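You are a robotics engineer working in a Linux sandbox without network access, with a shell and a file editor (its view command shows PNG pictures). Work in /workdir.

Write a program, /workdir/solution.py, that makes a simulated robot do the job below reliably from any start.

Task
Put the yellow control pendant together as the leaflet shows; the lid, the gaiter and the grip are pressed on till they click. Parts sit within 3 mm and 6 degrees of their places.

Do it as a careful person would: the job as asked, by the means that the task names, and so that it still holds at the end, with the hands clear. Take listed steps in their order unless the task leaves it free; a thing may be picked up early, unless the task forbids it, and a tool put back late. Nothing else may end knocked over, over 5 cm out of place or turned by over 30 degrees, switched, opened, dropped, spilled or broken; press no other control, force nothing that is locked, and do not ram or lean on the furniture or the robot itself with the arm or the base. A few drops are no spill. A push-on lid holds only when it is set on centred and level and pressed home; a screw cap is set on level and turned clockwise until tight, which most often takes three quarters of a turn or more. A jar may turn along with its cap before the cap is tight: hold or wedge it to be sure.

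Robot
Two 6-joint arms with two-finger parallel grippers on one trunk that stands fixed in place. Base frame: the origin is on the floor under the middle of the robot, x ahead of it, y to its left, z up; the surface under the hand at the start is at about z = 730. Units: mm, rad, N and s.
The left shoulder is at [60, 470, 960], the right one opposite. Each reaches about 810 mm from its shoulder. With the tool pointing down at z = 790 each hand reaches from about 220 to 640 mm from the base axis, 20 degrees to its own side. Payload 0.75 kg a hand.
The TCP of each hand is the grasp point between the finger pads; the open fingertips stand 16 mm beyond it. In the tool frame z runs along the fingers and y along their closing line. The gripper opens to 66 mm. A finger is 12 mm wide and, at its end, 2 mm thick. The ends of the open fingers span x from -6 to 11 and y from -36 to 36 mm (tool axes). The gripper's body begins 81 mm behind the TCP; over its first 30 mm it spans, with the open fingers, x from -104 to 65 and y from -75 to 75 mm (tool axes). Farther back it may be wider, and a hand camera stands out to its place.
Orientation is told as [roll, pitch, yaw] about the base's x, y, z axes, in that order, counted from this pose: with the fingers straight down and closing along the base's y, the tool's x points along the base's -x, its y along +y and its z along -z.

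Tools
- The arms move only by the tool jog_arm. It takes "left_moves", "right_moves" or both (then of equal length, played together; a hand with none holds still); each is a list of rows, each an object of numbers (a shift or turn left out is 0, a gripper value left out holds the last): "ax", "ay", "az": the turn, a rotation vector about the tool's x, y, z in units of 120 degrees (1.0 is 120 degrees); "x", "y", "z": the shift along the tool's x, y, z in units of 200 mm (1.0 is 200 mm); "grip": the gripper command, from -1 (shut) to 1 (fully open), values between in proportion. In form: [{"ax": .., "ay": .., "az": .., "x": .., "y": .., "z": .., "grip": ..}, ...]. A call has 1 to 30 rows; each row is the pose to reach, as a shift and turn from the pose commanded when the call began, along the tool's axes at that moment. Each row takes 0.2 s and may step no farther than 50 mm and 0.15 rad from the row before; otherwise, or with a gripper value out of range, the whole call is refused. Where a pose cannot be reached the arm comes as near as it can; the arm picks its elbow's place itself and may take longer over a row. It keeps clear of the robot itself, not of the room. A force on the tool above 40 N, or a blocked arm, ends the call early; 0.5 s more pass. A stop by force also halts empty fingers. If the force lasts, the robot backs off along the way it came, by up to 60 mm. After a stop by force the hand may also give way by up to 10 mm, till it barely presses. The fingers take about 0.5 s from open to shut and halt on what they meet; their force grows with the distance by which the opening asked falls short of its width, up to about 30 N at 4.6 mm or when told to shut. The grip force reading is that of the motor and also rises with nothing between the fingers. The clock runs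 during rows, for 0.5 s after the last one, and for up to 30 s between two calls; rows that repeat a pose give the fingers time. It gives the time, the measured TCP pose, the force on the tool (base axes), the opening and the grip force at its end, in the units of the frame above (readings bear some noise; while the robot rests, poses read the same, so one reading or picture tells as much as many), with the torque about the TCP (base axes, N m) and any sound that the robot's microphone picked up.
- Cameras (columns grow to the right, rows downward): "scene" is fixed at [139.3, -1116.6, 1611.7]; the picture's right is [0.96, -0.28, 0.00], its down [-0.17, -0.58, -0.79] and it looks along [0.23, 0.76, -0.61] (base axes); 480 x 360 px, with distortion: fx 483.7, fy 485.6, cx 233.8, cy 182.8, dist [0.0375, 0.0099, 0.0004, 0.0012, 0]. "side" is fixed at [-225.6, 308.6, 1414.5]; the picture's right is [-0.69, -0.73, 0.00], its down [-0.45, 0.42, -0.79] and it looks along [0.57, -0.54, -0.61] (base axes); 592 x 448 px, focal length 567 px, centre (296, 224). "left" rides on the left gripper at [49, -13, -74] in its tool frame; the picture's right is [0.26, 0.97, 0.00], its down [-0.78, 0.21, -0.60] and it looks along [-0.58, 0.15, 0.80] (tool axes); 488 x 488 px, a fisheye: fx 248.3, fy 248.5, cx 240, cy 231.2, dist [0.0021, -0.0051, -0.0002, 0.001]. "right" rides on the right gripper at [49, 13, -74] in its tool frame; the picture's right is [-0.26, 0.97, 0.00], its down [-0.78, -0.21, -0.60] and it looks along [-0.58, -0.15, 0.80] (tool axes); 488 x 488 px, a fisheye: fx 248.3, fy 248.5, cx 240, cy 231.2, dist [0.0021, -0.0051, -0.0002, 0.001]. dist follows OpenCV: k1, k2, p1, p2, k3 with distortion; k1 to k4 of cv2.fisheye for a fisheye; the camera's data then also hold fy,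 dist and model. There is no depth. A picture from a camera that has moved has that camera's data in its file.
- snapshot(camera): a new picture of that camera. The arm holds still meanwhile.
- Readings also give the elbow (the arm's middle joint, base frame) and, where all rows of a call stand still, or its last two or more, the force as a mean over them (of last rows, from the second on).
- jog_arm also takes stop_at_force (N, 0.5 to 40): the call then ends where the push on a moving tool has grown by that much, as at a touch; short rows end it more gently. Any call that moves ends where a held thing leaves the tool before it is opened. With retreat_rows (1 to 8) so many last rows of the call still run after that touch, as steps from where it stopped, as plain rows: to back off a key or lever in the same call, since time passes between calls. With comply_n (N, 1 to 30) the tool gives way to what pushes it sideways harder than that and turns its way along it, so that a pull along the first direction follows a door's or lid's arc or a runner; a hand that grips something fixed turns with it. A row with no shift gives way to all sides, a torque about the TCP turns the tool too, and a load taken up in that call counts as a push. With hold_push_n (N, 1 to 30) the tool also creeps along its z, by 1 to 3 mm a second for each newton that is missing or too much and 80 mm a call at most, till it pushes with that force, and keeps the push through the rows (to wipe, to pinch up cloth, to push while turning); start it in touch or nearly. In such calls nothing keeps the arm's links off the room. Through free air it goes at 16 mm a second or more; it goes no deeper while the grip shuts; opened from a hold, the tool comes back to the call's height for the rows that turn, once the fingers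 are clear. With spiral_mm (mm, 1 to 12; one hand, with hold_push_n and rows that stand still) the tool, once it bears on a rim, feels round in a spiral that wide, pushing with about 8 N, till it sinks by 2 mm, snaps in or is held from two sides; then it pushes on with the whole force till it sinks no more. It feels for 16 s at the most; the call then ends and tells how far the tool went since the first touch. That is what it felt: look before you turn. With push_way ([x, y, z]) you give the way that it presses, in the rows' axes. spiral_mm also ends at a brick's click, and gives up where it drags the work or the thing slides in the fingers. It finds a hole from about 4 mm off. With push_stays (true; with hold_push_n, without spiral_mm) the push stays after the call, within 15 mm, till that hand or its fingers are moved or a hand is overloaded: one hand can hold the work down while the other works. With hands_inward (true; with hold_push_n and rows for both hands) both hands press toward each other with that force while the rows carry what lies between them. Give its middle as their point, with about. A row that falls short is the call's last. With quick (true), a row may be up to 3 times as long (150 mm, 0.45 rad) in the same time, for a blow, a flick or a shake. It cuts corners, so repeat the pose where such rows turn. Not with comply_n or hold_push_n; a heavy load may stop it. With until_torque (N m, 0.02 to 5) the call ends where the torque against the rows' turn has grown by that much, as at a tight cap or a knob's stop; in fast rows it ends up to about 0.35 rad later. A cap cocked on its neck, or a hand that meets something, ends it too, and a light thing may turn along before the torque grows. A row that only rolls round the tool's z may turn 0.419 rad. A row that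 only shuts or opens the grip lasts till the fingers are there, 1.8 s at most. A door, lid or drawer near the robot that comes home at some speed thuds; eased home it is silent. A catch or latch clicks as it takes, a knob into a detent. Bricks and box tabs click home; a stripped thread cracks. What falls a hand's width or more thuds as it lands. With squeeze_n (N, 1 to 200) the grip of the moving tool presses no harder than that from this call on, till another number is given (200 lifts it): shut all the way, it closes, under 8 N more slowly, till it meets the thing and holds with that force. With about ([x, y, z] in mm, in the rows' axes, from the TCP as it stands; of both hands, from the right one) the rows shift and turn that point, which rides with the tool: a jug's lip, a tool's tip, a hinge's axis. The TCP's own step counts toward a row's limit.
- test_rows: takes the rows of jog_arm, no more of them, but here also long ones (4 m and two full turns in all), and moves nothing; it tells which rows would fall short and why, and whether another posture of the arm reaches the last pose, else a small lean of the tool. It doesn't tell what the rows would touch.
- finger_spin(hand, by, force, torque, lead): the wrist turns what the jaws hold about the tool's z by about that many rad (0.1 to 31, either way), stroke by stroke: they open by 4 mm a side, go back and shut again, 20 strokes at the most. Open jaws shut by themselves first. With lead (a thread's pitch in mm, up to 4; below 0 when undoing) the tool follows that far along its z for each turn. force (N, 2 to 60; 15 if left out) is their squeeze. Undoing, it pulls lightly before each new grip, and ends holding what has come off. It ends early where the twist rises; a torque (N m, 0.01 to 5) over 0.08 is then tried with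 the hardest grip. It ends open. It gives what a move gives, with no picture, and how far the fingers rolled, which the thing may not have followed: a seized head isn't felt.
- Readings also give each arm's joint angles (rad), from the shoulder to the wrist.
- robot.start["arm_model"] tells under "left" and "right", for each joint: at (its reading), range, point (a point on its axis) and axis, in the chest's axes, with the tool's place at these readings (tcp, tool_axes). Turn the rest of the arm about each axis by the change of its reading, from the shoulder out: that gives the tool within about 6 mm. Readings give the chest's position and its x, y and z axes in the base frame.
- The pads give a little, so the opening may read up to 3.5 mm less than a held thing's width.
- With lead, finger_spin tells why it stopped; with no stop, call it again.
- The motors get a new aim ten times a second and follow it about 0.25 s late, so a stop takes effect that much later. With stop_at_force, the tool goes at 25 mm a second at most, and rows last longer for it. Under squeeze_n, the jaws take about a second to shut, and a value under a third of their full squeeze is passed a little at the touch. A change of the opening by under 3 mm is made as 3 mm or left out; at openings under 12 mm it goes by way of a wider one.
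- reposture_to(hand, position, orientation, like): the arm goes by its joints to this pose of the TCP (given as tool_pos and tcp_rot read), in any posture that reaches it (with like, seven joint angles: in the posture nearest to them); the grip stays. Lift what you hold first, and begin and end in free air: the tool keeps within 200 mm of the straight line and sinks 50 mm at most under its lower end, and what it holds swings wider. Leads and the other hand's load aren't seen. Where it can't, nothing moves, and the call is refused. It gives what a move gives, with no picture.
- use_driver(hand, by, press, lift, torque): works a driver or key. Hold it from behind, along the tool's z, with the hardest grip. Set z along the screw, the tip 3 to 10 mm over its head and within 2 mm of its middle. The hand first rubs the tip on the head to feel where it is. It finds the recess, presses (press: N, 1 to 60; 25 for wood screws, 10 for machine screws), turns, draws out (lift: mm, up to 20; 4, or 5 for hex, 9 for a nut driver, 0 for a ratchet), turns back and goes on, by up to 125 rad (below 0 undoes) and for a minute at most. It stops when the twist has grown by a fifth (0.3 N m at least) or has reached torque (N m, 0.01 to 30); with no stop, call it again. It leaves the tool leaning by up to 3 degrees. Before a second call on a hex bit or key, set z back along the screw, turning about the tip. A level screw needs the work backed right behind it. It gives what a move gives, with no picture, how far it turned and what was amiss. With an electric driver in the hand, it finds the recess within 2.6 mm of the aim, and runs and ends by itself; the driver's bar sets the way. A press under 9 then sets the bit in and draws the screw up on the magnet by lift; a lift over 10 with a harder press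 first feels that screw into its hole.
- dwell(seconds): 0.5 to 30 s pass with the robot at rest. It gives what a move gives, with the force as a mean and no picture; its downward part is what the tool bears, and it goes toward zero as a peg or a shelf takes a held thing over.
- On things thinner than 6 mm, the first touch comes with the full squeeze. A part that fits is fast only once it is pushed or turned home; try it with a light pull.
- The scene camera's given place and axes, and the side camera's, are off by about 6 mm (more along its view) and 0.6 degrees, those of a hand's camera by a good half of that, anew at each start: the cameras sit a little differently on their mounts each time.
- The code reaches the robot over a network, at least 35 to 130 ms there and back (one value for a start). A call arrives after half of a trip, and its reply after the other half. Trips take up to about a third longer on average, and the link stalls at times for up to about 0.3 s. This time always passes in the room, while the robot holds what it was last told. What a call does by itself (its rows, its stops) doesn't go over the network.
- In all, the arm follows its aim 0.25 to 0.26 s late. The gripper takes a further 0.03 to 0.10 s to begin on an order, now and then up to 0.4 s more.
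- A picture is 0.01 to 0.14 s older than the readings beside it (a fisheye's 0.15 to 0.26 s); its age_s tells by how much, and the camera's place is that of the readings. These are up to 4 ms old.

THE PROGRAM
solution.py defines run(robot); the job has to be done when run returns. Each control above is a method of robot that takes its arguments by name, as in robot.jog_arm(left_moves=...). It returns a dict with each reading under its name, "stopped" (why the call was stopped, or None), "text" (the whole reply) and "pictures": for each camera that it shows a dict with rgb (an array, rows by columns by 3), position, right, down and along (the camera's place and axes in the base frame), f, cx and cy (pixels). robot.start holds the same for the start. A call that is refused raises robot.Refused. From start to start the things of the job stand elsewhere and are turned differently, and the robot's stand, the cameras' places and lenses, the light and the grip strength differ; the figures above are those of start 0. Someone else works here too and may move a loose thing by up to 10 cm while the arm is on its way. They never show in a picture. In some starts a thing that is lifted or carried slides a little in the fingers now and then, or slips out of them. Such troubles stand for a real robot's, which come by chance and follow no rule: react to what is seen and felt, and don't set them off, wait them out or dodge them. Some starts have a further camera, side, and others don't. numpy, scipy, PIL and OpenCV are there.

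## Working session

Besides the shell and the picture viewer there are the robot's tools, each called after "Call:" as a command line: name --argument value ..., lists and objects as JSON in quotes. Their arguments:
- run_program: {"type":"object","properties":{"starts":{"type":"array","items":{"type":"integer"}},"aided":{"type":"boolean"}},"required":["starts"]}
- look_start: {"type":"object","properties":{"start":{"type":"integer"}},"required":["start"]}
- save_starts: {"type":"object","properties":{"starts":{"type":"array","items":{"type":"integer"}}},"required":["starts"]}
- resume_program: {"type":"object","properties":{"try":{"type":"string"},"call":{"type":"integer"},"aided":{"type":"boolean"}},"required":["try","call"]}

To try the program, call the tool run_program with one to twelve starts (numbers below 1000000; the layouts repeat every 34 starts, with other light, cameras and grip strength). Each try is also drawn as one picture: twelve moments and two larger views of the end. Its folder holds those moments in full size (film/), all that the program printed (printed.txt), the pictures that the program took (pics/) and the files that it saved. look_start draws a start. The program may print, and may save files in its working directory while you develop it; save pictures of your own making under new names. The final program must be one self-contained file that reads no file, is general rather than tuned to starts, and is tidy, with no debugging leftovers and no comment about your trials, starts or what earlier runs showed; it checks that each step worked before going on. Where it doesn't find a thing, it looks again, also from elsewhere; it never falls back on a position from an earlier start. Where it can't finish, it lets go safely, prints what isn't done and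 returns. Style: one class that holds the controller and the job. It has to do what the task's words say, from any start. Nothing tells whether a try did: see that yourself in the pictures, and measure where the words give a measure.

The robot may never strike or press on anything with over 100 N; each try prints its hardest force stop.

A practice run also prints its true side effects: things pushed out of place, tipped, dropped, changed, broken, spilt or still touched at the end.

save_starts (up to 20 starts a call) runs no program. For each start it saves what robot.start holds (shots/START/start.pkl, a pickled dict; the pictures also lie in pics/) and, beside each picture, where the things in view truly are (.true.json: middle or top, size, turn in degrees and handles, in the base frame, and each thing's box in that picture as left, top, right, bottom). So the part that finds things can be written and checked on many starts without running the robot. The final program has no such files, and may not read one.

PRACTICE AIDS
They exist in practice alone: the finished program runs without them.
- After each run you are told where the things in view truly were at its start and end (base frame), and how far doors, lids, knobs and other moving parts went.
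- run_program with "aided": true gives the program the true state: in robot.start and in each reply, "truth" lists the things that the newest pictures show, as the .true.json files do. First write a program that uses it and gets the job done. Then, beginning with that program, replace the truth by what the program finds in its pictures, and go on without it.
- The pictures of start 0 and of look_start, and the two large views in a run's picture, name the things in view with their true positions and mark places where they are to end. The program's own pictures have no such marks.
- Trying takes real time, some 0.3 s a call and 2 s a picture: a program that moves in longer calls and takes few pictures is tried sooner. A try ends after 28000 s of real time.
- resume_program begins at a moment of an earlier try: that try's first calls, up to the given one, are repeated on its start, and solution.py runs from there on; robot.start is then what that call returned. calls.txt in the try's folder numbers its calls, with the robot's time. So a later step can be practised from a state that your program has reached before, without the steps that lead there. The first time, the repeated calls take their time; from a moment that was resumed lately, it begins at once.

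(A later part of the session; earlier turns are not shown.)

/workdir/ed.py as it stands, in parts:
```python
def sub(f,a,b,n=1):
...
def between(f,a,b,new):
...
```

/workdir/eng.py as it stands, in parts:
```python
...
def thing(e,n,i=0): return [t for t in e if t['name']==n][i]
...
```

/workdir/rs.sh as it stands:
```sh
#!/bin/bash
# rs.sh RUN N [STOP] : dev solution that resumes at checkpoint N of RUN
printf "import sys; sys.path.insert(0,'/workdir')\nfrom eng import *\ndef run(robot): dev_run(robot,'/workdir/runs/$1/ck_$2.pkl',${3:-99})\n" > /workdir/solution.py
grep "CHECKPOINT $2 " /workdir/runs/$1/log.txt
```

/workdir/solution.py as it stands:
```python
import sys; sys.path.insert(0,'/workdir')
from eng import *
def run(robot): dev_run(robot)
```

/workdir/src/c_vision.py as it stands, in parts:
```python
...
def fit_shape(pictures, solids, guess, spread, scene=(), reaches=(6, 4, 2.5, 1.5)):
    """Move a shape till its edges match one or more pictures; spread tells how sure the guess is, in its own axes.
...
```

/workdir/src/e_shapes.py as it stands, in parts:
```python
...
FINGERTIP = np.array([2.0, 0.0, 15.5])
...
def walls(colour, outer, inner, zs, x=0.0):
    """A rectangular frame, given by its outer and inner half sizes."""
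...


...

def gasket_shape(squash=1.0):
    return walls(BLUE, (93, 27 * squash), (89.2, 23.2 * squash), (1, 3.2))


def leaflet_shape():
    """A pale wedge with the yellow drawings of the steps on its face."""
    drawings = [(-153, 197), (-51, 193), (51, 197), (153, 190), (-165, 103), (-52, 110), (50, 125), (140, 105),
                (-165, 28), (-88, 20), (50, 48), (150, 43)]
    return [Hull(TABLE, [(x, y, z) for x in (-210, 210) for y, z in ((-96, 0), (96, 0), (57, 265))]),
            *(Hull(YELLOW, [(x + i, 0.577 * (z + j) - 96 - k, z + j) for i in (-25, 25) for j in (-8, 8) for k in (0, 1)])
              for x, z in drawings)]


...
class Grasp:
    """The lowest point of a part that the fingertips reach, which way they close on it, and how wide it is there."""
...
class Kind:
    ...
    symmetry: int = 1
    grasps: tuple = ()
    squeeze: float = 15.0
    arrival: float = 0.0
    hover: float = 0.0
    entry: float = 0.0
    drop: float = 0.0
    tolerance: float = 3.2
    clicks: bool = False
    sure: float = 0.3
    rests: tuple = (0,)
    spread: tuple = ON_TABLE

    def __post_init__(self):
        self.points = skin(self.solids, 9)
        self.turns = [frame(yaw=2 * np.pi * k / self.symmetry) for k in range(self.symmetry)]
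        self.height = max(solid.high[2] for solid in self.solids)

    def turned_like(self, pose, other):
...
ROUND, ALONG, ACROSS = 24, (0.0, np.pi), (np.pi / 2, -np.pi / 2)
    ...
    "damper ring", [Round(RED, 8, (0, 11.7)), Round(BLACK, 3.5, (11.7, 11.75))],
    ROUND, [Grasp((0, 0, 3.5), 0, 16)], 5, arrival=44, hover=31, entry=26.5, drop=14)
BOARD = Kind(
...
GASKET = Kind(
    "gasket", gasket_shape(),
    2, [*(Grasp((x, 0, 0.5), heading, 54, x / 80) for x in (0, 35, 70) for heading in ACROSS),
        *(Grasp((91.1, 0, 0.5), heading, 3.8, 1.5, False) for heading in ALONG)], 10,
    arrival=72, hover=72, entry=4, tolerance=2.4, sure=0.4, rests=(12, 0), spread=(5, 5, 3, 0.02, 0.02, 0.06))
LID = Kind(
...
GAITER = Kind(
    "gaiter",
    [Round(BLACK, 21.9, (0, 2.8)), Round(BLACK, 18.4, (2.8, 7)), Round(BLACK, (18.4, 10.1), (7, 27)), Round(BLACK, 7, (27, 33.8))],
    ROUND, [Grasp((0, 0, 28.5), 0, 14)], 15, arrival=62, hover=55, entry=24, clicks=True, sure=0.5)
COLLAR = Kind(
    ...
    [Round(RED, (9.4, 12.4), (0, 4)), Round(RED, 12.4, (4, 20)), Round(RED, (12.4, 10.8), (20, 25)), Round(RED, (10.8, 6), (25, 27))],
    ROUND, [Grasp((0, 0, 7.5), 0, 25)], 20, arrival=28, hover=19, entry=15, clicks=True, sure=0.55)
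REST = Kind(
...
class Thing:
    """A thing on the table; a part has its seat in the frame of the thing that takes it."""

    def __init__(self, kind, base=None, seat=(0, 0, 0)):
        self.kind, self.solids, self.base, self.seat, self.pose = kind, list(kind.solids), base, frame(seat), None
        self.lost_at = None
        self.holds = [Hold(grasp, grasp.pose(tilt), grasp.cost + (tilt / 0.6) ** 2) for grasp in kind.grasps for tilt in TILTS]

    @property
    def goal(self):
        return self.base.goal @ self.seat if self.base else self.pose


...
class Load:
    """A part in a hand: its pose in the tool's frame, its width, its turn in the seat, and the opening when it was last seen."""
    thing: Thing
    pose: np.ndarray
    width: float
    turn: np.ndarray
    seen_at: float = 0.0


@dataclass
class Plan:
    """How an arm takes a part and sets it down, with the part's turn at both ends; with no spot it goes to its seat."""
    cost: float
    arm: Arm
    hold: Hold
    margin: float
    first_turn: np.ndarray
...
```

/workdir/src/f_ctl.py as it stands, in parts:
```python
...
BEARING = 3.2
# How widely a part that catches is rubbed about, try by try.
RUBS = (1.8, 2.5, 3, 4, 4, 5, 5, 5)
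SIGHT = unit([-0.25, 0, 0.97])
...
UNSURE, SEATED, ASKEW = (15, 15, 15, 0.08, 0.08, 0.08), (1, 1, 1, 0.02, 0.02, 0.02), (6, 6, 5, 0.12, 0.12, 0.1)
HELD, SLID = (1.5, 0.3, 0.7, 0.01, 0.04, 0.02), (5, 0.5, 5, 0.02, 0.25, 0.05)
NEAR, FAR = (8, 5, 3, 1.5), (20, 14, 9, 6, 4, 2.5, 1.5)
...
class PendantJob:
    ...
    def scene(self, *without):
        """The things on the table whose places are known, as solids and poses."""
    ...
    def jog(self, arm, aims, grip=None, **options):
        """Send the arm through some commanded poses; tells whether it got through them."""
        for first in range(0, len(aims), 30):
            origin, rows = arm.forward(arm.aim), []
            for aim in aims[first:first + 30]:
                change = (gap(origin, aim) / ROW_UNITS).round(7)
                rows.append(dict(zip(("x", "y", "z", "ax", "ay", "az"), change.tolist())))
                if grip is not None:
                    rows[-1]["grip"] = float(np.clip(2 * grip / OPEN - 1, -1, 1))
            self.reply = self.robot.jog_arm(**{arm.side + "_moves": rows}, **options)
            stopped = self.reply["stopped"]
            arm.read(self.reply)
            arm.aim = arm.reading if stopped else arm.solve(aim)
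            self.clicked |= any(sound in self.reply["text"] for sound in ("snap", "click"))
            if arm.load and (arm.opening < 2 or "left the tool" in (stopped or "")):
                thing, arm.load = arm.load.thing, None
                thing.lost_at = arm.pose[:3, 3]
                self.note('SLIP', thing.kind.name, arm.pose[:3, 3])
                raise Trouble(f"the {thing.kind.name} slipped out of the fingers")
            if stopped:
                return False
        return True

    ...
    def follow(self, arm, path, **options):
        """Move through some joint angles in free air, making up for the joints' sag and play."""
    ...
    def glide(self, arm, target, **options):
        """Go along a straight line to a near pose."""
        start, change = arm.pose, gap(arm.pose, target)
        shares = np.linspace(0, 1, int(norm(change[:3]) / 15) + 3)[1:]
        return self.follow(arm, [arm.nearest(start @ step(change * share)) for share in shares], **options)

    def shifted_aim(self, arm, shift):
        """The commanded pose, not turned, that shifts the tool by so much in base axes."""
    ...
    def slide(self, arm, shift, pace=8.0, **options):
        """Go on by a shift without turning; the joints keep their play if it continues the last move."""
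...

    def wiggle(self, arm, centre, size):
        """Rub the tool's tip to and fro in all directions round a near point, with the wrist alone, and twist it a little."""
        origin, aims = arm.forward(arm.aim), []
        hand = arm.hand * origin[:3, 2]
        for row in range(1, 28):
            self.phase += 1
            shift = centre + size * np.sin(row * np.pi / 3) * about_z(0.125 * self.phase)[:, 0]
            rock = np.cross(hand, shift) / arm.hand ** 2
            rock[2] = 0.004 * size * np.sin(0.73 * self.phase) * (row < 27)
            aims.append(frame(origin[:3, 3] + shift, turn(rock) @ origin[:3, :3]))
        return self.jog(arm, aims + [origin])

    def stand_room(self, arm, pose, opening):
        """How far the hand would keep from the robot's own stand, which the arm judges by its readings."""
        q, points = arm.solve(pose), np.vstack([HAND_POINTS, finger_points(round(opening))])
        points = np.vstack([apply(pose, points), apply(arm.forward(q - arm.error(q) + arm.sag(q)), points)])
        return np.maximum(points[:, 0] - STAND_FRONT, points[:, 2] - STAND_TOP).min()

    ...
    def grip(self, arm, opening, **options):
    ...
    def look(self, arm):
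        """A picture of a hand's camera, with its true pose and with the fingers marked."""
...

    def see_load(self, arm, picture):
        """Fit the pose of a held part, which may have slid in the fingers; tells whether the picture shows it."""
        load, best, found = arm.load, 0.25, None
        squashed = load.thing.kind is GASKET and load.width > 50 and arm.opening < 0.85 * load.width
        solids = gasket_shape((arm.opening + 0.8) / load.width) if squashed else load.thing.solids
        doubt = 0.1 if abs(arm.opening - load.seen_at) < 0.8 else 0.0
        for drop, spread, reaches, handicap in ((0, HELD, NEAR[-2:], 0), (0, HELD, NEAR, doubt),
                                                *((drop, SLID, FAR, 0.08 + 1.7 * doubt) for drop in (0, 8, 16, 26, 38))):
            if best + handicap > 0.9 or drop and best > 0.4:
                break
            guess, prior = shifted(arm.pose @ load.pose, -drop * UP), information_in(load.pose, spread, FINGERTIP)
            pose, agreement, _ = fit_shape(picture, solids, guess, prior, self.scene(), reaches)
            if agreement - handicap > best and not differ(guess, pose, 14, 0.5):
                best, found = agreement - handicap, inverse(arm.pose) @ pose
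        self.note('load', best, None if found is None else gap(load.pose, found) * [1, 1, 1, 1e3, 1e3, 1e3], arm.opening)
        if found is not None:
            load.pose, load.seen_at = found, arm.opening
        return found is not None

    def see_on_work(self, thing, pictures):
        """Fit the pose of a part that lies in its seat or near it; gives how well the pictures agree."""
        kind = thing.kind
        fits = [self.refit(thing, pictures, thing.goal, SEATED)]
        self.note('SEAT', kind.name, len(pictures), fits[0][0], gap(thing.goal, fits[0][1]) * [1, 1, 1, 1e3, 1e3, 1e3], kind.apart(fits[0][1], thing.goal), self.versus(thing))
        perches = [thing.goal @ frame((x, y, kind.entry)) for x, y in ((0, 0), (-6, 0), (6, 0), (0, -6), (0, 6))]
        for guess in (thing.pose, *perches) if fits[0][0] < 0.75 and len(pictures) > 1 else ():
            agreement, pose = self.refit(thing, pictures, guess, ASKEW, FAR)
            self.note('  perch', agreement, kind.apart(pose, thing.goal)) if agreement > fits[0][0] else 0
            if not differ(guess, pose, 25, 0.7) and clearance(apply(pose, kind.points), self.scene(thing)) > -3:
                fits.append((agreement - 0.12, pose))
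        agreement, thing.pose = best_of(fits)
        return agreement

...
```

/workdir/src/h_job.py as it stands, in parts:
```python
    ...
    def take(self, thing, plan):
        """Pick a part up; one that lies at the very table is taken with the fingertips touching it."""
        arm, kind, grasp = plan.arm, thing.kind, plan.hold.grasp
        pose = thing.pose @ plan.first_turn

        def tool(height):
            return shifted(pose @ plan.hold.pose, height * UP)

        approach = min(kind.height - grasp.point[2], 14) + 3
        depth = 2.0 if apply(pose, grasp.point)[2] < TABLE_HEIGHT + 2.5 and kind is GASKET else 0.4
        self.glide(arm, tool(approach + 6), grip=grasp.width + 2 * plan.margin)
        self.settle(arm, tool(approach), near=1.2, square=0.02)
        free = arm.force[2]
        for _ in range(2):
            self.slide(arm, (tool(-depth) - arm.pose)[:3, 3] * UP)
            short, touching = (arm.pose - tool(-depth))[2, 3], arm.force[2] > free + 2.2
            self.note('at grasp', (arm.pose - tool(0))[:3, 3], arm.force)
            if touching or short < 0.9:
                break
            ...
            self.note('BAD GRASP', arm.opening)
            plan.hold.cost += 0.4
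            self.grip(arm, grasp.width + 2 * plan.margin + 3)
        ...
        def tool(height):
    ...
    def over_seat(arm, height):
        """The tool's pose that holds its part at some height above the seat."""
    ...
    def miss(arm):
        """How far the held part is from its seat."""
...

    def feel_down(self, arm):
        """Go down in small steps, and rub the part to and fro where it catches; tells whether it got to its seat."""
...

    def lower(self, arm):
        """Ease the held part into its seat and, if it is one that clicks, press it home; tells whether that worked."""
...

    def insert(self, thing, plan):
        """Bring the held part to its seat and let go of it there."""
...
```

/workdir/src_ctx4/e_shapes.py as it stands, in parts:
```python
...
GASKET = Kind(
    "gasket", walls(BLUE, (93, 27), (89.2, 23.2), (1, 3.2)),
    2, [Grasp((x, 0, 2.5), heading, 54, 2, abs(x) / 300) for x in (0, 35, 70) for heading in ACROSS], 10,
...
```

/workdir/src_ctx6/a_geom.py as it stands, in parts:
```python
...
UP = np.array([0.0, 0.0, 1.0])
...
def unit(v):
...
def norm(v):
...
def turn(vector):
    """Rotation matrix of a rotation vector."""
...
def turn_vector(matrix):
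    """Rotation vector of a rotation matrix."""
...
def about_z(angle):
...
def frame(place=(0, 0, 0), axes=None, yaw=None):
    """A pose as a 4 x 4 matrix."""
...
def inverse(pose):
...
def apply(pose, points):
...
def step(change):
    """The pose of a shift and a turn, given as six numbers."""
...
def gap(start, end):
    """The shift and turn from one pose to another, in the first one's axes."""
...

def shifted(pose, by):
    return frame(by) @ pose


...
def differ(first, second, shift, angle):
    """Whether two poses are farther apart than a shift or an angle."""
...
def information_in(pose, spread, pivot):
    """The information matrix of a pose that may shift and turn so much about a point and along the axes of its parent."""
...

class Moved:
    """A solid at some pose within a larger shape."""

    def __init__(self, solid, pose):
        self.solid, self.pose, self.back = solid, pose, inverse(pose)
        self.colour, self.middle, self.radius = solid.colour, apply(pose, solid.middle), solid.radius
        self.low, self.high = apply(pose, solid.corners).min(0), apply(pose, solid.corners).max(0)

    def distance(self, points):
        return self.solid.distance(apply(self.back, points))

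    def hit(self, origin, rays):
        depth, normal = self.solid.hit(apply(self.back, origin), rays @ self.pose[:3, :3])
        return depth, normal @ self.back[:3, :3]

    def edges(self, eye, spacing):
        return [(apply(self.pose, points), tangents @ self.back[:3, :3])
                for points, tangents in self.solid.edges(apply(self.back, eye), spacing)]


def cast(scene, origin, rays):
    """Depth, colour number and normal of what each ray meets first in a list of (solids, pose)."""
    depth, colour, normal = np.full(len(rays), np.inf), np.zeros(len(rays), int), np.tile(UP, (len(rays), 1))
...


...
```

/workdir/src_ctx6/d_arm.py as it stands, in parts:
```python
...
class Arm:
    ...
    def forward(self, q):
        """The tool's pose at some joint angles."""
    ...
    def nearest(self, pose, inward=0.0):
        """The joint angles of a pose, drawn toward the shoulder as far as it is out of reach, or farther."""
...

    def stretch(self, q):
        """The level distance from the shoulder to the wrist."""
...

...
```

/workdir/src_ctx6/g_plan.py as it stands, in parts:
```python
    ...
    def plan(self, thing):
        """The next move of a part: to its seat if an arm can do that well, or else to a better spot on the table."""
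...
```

View /workdir/v/a.png

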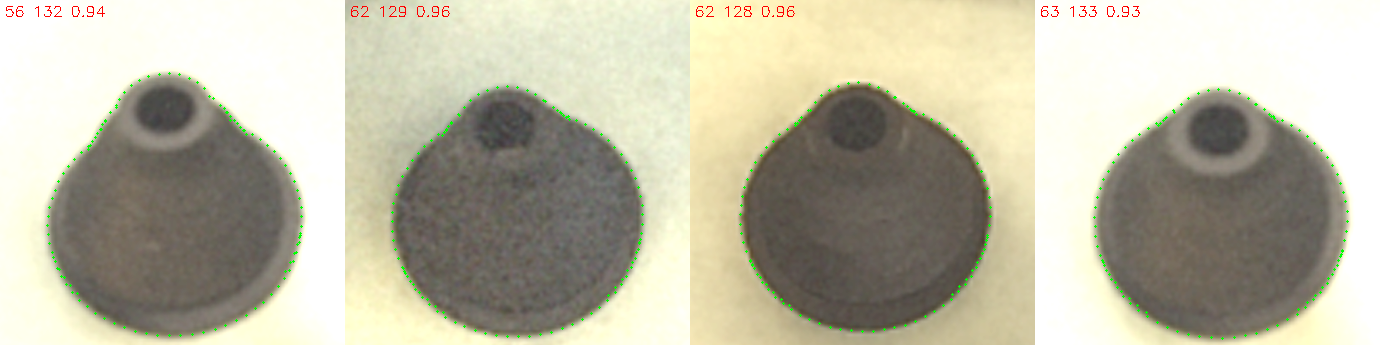

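```bash
cd /workdir && cat > /tmp/e.py <<'EOF'
import sys; sys.path.insert(0,'/workdir')
from ed import *
# affine Moved
between('a_geom.py','class Moved:','def cast(','''class Moved:
    """A solid at some pose within a larger shape; the pose may also squash it."""

    def __init__(self, solid, pose):
        self.solid, self.pose, self.back = solid, pose, np.linalg.inv(pose)
        self.colour, self.middle, self.radius = solid.colour, apply(pose, solid.middle), solid.radius
        self.corners = apply(pose, solid.corners)
        self.low, self.high = self.corners.min(0), self.corners.max(0)

    def distance(self, points):
        return self.solid.distance(apply(self.back, points))

    def hit(self, origin, rays):
        depth, normal = self.solid.hit(apply(self.back, origin), rays @ self.back[:3, :3].T)
        return depth, unit(normal @ self.back[:3, :3])

    def edges(self, eye, spacing):
        return [(apply(self.pose, points), tangents @ self.pose[:3, :3].T)
                for points, tangents in self.solid.edges(apply(self.back, eye), spacing)]


''')
between('e_shapes.py','def gasket_shape','def leaflet_shape','')
sub('e_shapes.py','"gasket", gasket_shape(),','"gasket", walls(BLUE, (93, 27), (89.2, 23.2), (1, 3.2)),')
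sub('e_shapes.py','    clicks: bool = False\n','    clicks: bool = False\n    soft: bool = False\n')
sub('e_shapes.py','entry=26.5, drop=14)','entry=26.5, drop=14, soft=True)')
sub('e_shapes.py','tolerance=2.4, sure=0.4','tolerance=2.4, soft=True, sure=0.4')
sub('e_shapes.py','ROUND, [Grasp((0, 0, 28.5), 0, 14)], 15, arrival=62, hover=55, entry=24, clicks=True,','ROUND, [Grasp((0, 0, 29), 0, 14), Grasp((0, 0, 32), 0, 14, 0.3)], 15,\n    arrival=62, hover=55, entry=24, clicks=True, soft=True,')
sub('e_shapes.py','entry=15, clicks=True,','entry=15, clicks=True, soft=True,')
sub('e_shapes.py','''    turn: np.ndarray
    seen_at: float = 0.0
''','''    turn: np.ndarray
    seen_at: float = 0.0

    def shape(self, opening):
        """Its solids, squashed between the fingers if it is soft."""
        kind, across = self.thing.kind, self.pose[1, :3]
        loss = 1 - (opening + 0.075 * kind.squeeze) / self.width
        if not kind.soft or loss < 0.03 or self.width < 10:
            return kind.solids
        return [Moved(solid, frame(axes=np.eye(3) - loss * np.outer(across, across))) for solid in kind.solids]
''')
between('f_ctl.py','    def see_load(self, arm, picture):','    def see_on_work','''    def see_load(self, arm, picture):
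        """Fit the pose of a held part, which may have slid in the fingers; tells whether it is known how it sits."""
        load, best, found = arm.load, 0.25, None
        solids, doubt = load.shape(arm.opening), 0.1 if abs(arm.opening - load.seen_at) < 0.8 else 0.0
        for drop, spread, reaches, handicap in ((0, HELD, NEAR[-2:], 0), (0, HELD, NEAR, doubt),
                                                *((drop, SLID, FAR, 0.08 + 1.7 * doubt) for drop in (0, 8, 16, 26, 38))):
            if best + handicap > 0.9 or drop and best > 0.4:
                break
            guess, prior = shifted(arm.pose @ load.pose, -drop * UP), information_in(load.pose, spread, FINGERTIP)
            pose, agreement, _ = fit_shape(picture, solids, guess, prior, self.scene(), reaches)
            if agreement - handicap > best and not differ(guess, pose, 14, 0.6):
                best, found = agreement - handicap, inverse(arm.pose) @ pose
        self.note('load', best, None if found is None else gap(load.pose, found) * [1, 1, 1, 1e3, 1e3, 1e3], arm.opening)
        if found is not None:
            load.pose, load.seen_at = found, arm.opening
        return found is not None or doubt > 0

''')
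sub('f_ctl.py','HELD, SLID = (1.5, 0.3, 0.7, 0.01, 0.04, 0.02), (5, 0.5, 5, 0.02, 0.25, 0.05)','HELD, SLID = (1.5, 0.3, 0.7, 0.005, 0.04, 0.015), (5, 0.4, 5, 0.006, 0.25, 0.02)')
# rows are cut to size
sub('f_ctl.py','''        """Send the arm through some commanded poses; tells whether it got through them."""
''','''        """Send the arm through some commanded poses, in steps that fit a row; tells whether it got through them."""
        aims = [between for last, aim in zip([arm.forward(arm.aim), *aims], aims) for between in stages(last, aim, 48, 0.143)]
''')
sub('a_geom.py','def shifted(pose, by):','''def stages(start, end, shift, angle):
    """Poses on the straight way from one to another, no farther apart than a shift and an angle."""
    change = gap(start, end)
    count = int(max(norm(change[:3]) / shift, norm(change[3:]) / angle)) + 1
    return [start @ step(change * k / count) for k in range(1, count + 1)]


def shifted(pose, by):''')
sub('f_ctl.py','''        start, change = arm.pose, gap(arm.pose, target)
        shares = np.linspace(0, 1, int(norm(change[:3]) / 15) + 3)[1:]
        return self.follow(arm, [arm.nearest(start @ step(change * share)) for share in shares], **options)
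''','''        return self.follow(arm, [arm.nearest(pose) for pose in stages(arm.pose, target, 12, 0.1)], **options)
''')
between('f_ctl.py','    def wiggle(self, arm, centre, size):','    def stand_room','''    def wiggle(self, arm, origin, size):
        """Rub the tool's tip to and fro in all directions round a commanded pose, and twist it a little."""
        aims = []
        for row in range(1, 28):
            self.phase += 1
            shift = size * np.sin(row * np.pi / 3) * about_z(0.125 * self.phase)[:, 0]
            aims.append(arm.rocked(origin, shift, 0.004 * size * np.sin(0.73 * self.phase) * (row < 27)))
        return self.jog(arm, aims + [origin])

''')
sub('d_arm.py','    def stretch(self, q):','''    def rocked(self, pose, shift, twist):
        """A pose whose tip is shifted by rocking the wrist, and turned about the upright."""
        rock = np.cross(pose[:3, 2], shift) / self.hand
        return frame(pose[:3, 3] + shift, turn([*rock[:2], twist]) @ pose[:3, :3])

    def stretch(self, q):''')
between('h_job.py','    def feel_down(self, arm):','    def lower(self, arm):','''    def trimmed(self, arm, aim):
        """A commanded pose in which the wrist makes up for what the held part is off its seat sideways, unless that is resisted."""
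        off, kind = self.miss(arm) * [1, 1, 0], arm.load.thing.kind
        twist = turn_vector(self.over_seat(arm, 0) @ inverse(arm.pose))[2] * (kind.symmetry != ROUND)
        if self.miss(arm)[2] < min(kind.entry - 3, 20) or arm.force @ unit(off) > min(4, kind.squeeze / 2):
            return aim
        return arm.rocked(aim, -unit(off) * min(0.9 * norm(off), 2) * (norm(off) > 0.3), twist * (abs(twist) > 0.003))

    def feel_down(self, arm):
        """Go down in small steps, and rub the part to and fro where it catches; tells whether it got to its seat."""
        kind, held, rubs, waits = arm.load.thing.kind, arm.load.pose, 0, 0
        for _ in range(90):
            height = self.miss(arm)[2]
            if height < kind.drop - 0.5:
                return True
            if arm.force[2] < BEARING + 0.7 + 0.2 * rubs:
                stride = 0.7 if arm.force[2] > BEARING else 3.0 if 7 < height < kind.entry - 6 else 1.1
                if height > kind.entry - 0.5 and norm(self.miss(arm)[:2]) > 0.5 and waits < 8:
                    stride, waits = 0, waits + 1
                if not self.jog(arm, [self.trimmed(arm, self.shifted_aim(arm, -stride * UP))] * 2):
                    break
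                self.note('step', stride, self.miss(arm), arm.force, arm.opening, turn_vector(self.over_seat(arm, 0) @ inverse(arm.pose)) * 1e3)
                if height - self.miss(arm)[2] > 0.5 * stride or arm.force[2] < BEARING:
                    continue
            if self.miss(arm)[2] < kind.drop + (4 if kind.clicks else 1.0 + 0.12 * rubs):
                return True
            if rubs:
                self.see_load(arm, self.look(arm))
            if rubs == len(RUBS) or differ(held, arm.load.pose, 4, 0.12):
                break
            if not self.wiggle(arm, self.trimmed(arm, arm.forward(arm.aim)), min(RUBS[rubs], kind.squeeze * 0.6)):
                break
            rubs += 1
            self.note('wiggle', rubs, self.miss(arm), arm.force, arm.opening)
        return False

''')
sub('f_ctl.py','RUBS = (1.8, 2.5, 3, 4, 4, 5, 5, 5)','RUBS = (1.8, 2.5, 3.5, 4.5, 5, 6, 6, 6)')
sub('h_job.py','''        depth = 2.0 if apply(pose, grasp.point)[2] < TABLE_HEIGHT + 2.5 and kind is GASKET else 0.4
''','''        depth = 2.0 if kind is GAITER or apply(pose, grasp.point)[2] < TABLE_HEIGHT + 2.5 and kind is GASKET else 0.4
''')
sub('h_job.py','''        free = arm.force[2]
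        for _ in range(2):
''','''        if kind is GAITER:
            self.slide(arm, (tool(3) - arm.pose)[:3, 3] * UP)
            self.grip(arm, grasp.width + 2)
        free = arm.force[2]
        for _ in range(2):
''')
sub('h_job.py','"""Pick a part up; one that lies at the very table is taken with the fingertips touching it."""','"""Pick a part up; the fingertips feel for the table under the gasket and for the gaiter\'s shoulder."""')
sub('h_job.py','plan.hold.cost += 0.4','thing.distrust(plan.hold)',0)
sub('e_shapes.py','''    @property
    def goal(self):''','''    def distrust(self, failed):
        """Make a hold that has failed less attractive, and the same grasp at other tilts too."""
        for hold in self.holds:
            hold.cost += 0.2 * (hold is failed) + 0.3 * (hold.grasp is failed.grasp)

    @property
    def goal(self):''')
EOF
python /tmp/e.py && python -c "import eng" && ./rs.sh 033_start113 6 9; grep "CHECKPOINT [2-8]" runs/033_start114/log.txt runs/033_start116/log.txt | cut -d/ -f2,3 | tr '\n' ' '
```

```text
CHECKPOINT 6 call 354
033_start114/log.txt:CHECKPOINT 2 call 140 033_start114/log.txt:CHECKPOINT 3 call 181 033_start114/log.txt:CHECKPOINT 4 call 221 033_start114/log.txt:CHECKPOINT 5 call 285 033_start114/log.txt:CHECKPOINT 6 call 326 033_start114/log.txt:CHECKPOINT 7 call 486 033_start114/log.txt:CHECKPOINT 8 call 528 033_start116/log.txt:CHECKPOINT 2 call 139 033_start116/log.txt:CHECKPOINT 3 call 188 033_start116/log.txt:CHECKPOINT 4 call 227 033_start116/log.txt:CHECKPOINT 5 call 299 033_start116/log.txt:CHECKPOINT 6 call 335 033_start116/log.txt:CHECKPOINT 7 call 453 033_start116/log.txt:CHECKPOINT 8 call 491 
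```

```bash
cd /workdir && wc -l src/*.py && cat solution.py
```

```text
  311 src/a_geom.py
   31 src/b_pal.py
  258 src/c_vision.py
  111 src/d_arm.py
  226 src/e_shapes.py
  436 src/f_ctl.py
   86 src/g_plan.py
  279 src/h_job.py
 1738 total
import sys; sys.path.insert(0,'/workdir')
from eng import *
def run(robot): dev_run(robot,'/workdir/runs/033_start113/ck_6.pkl',9)
```

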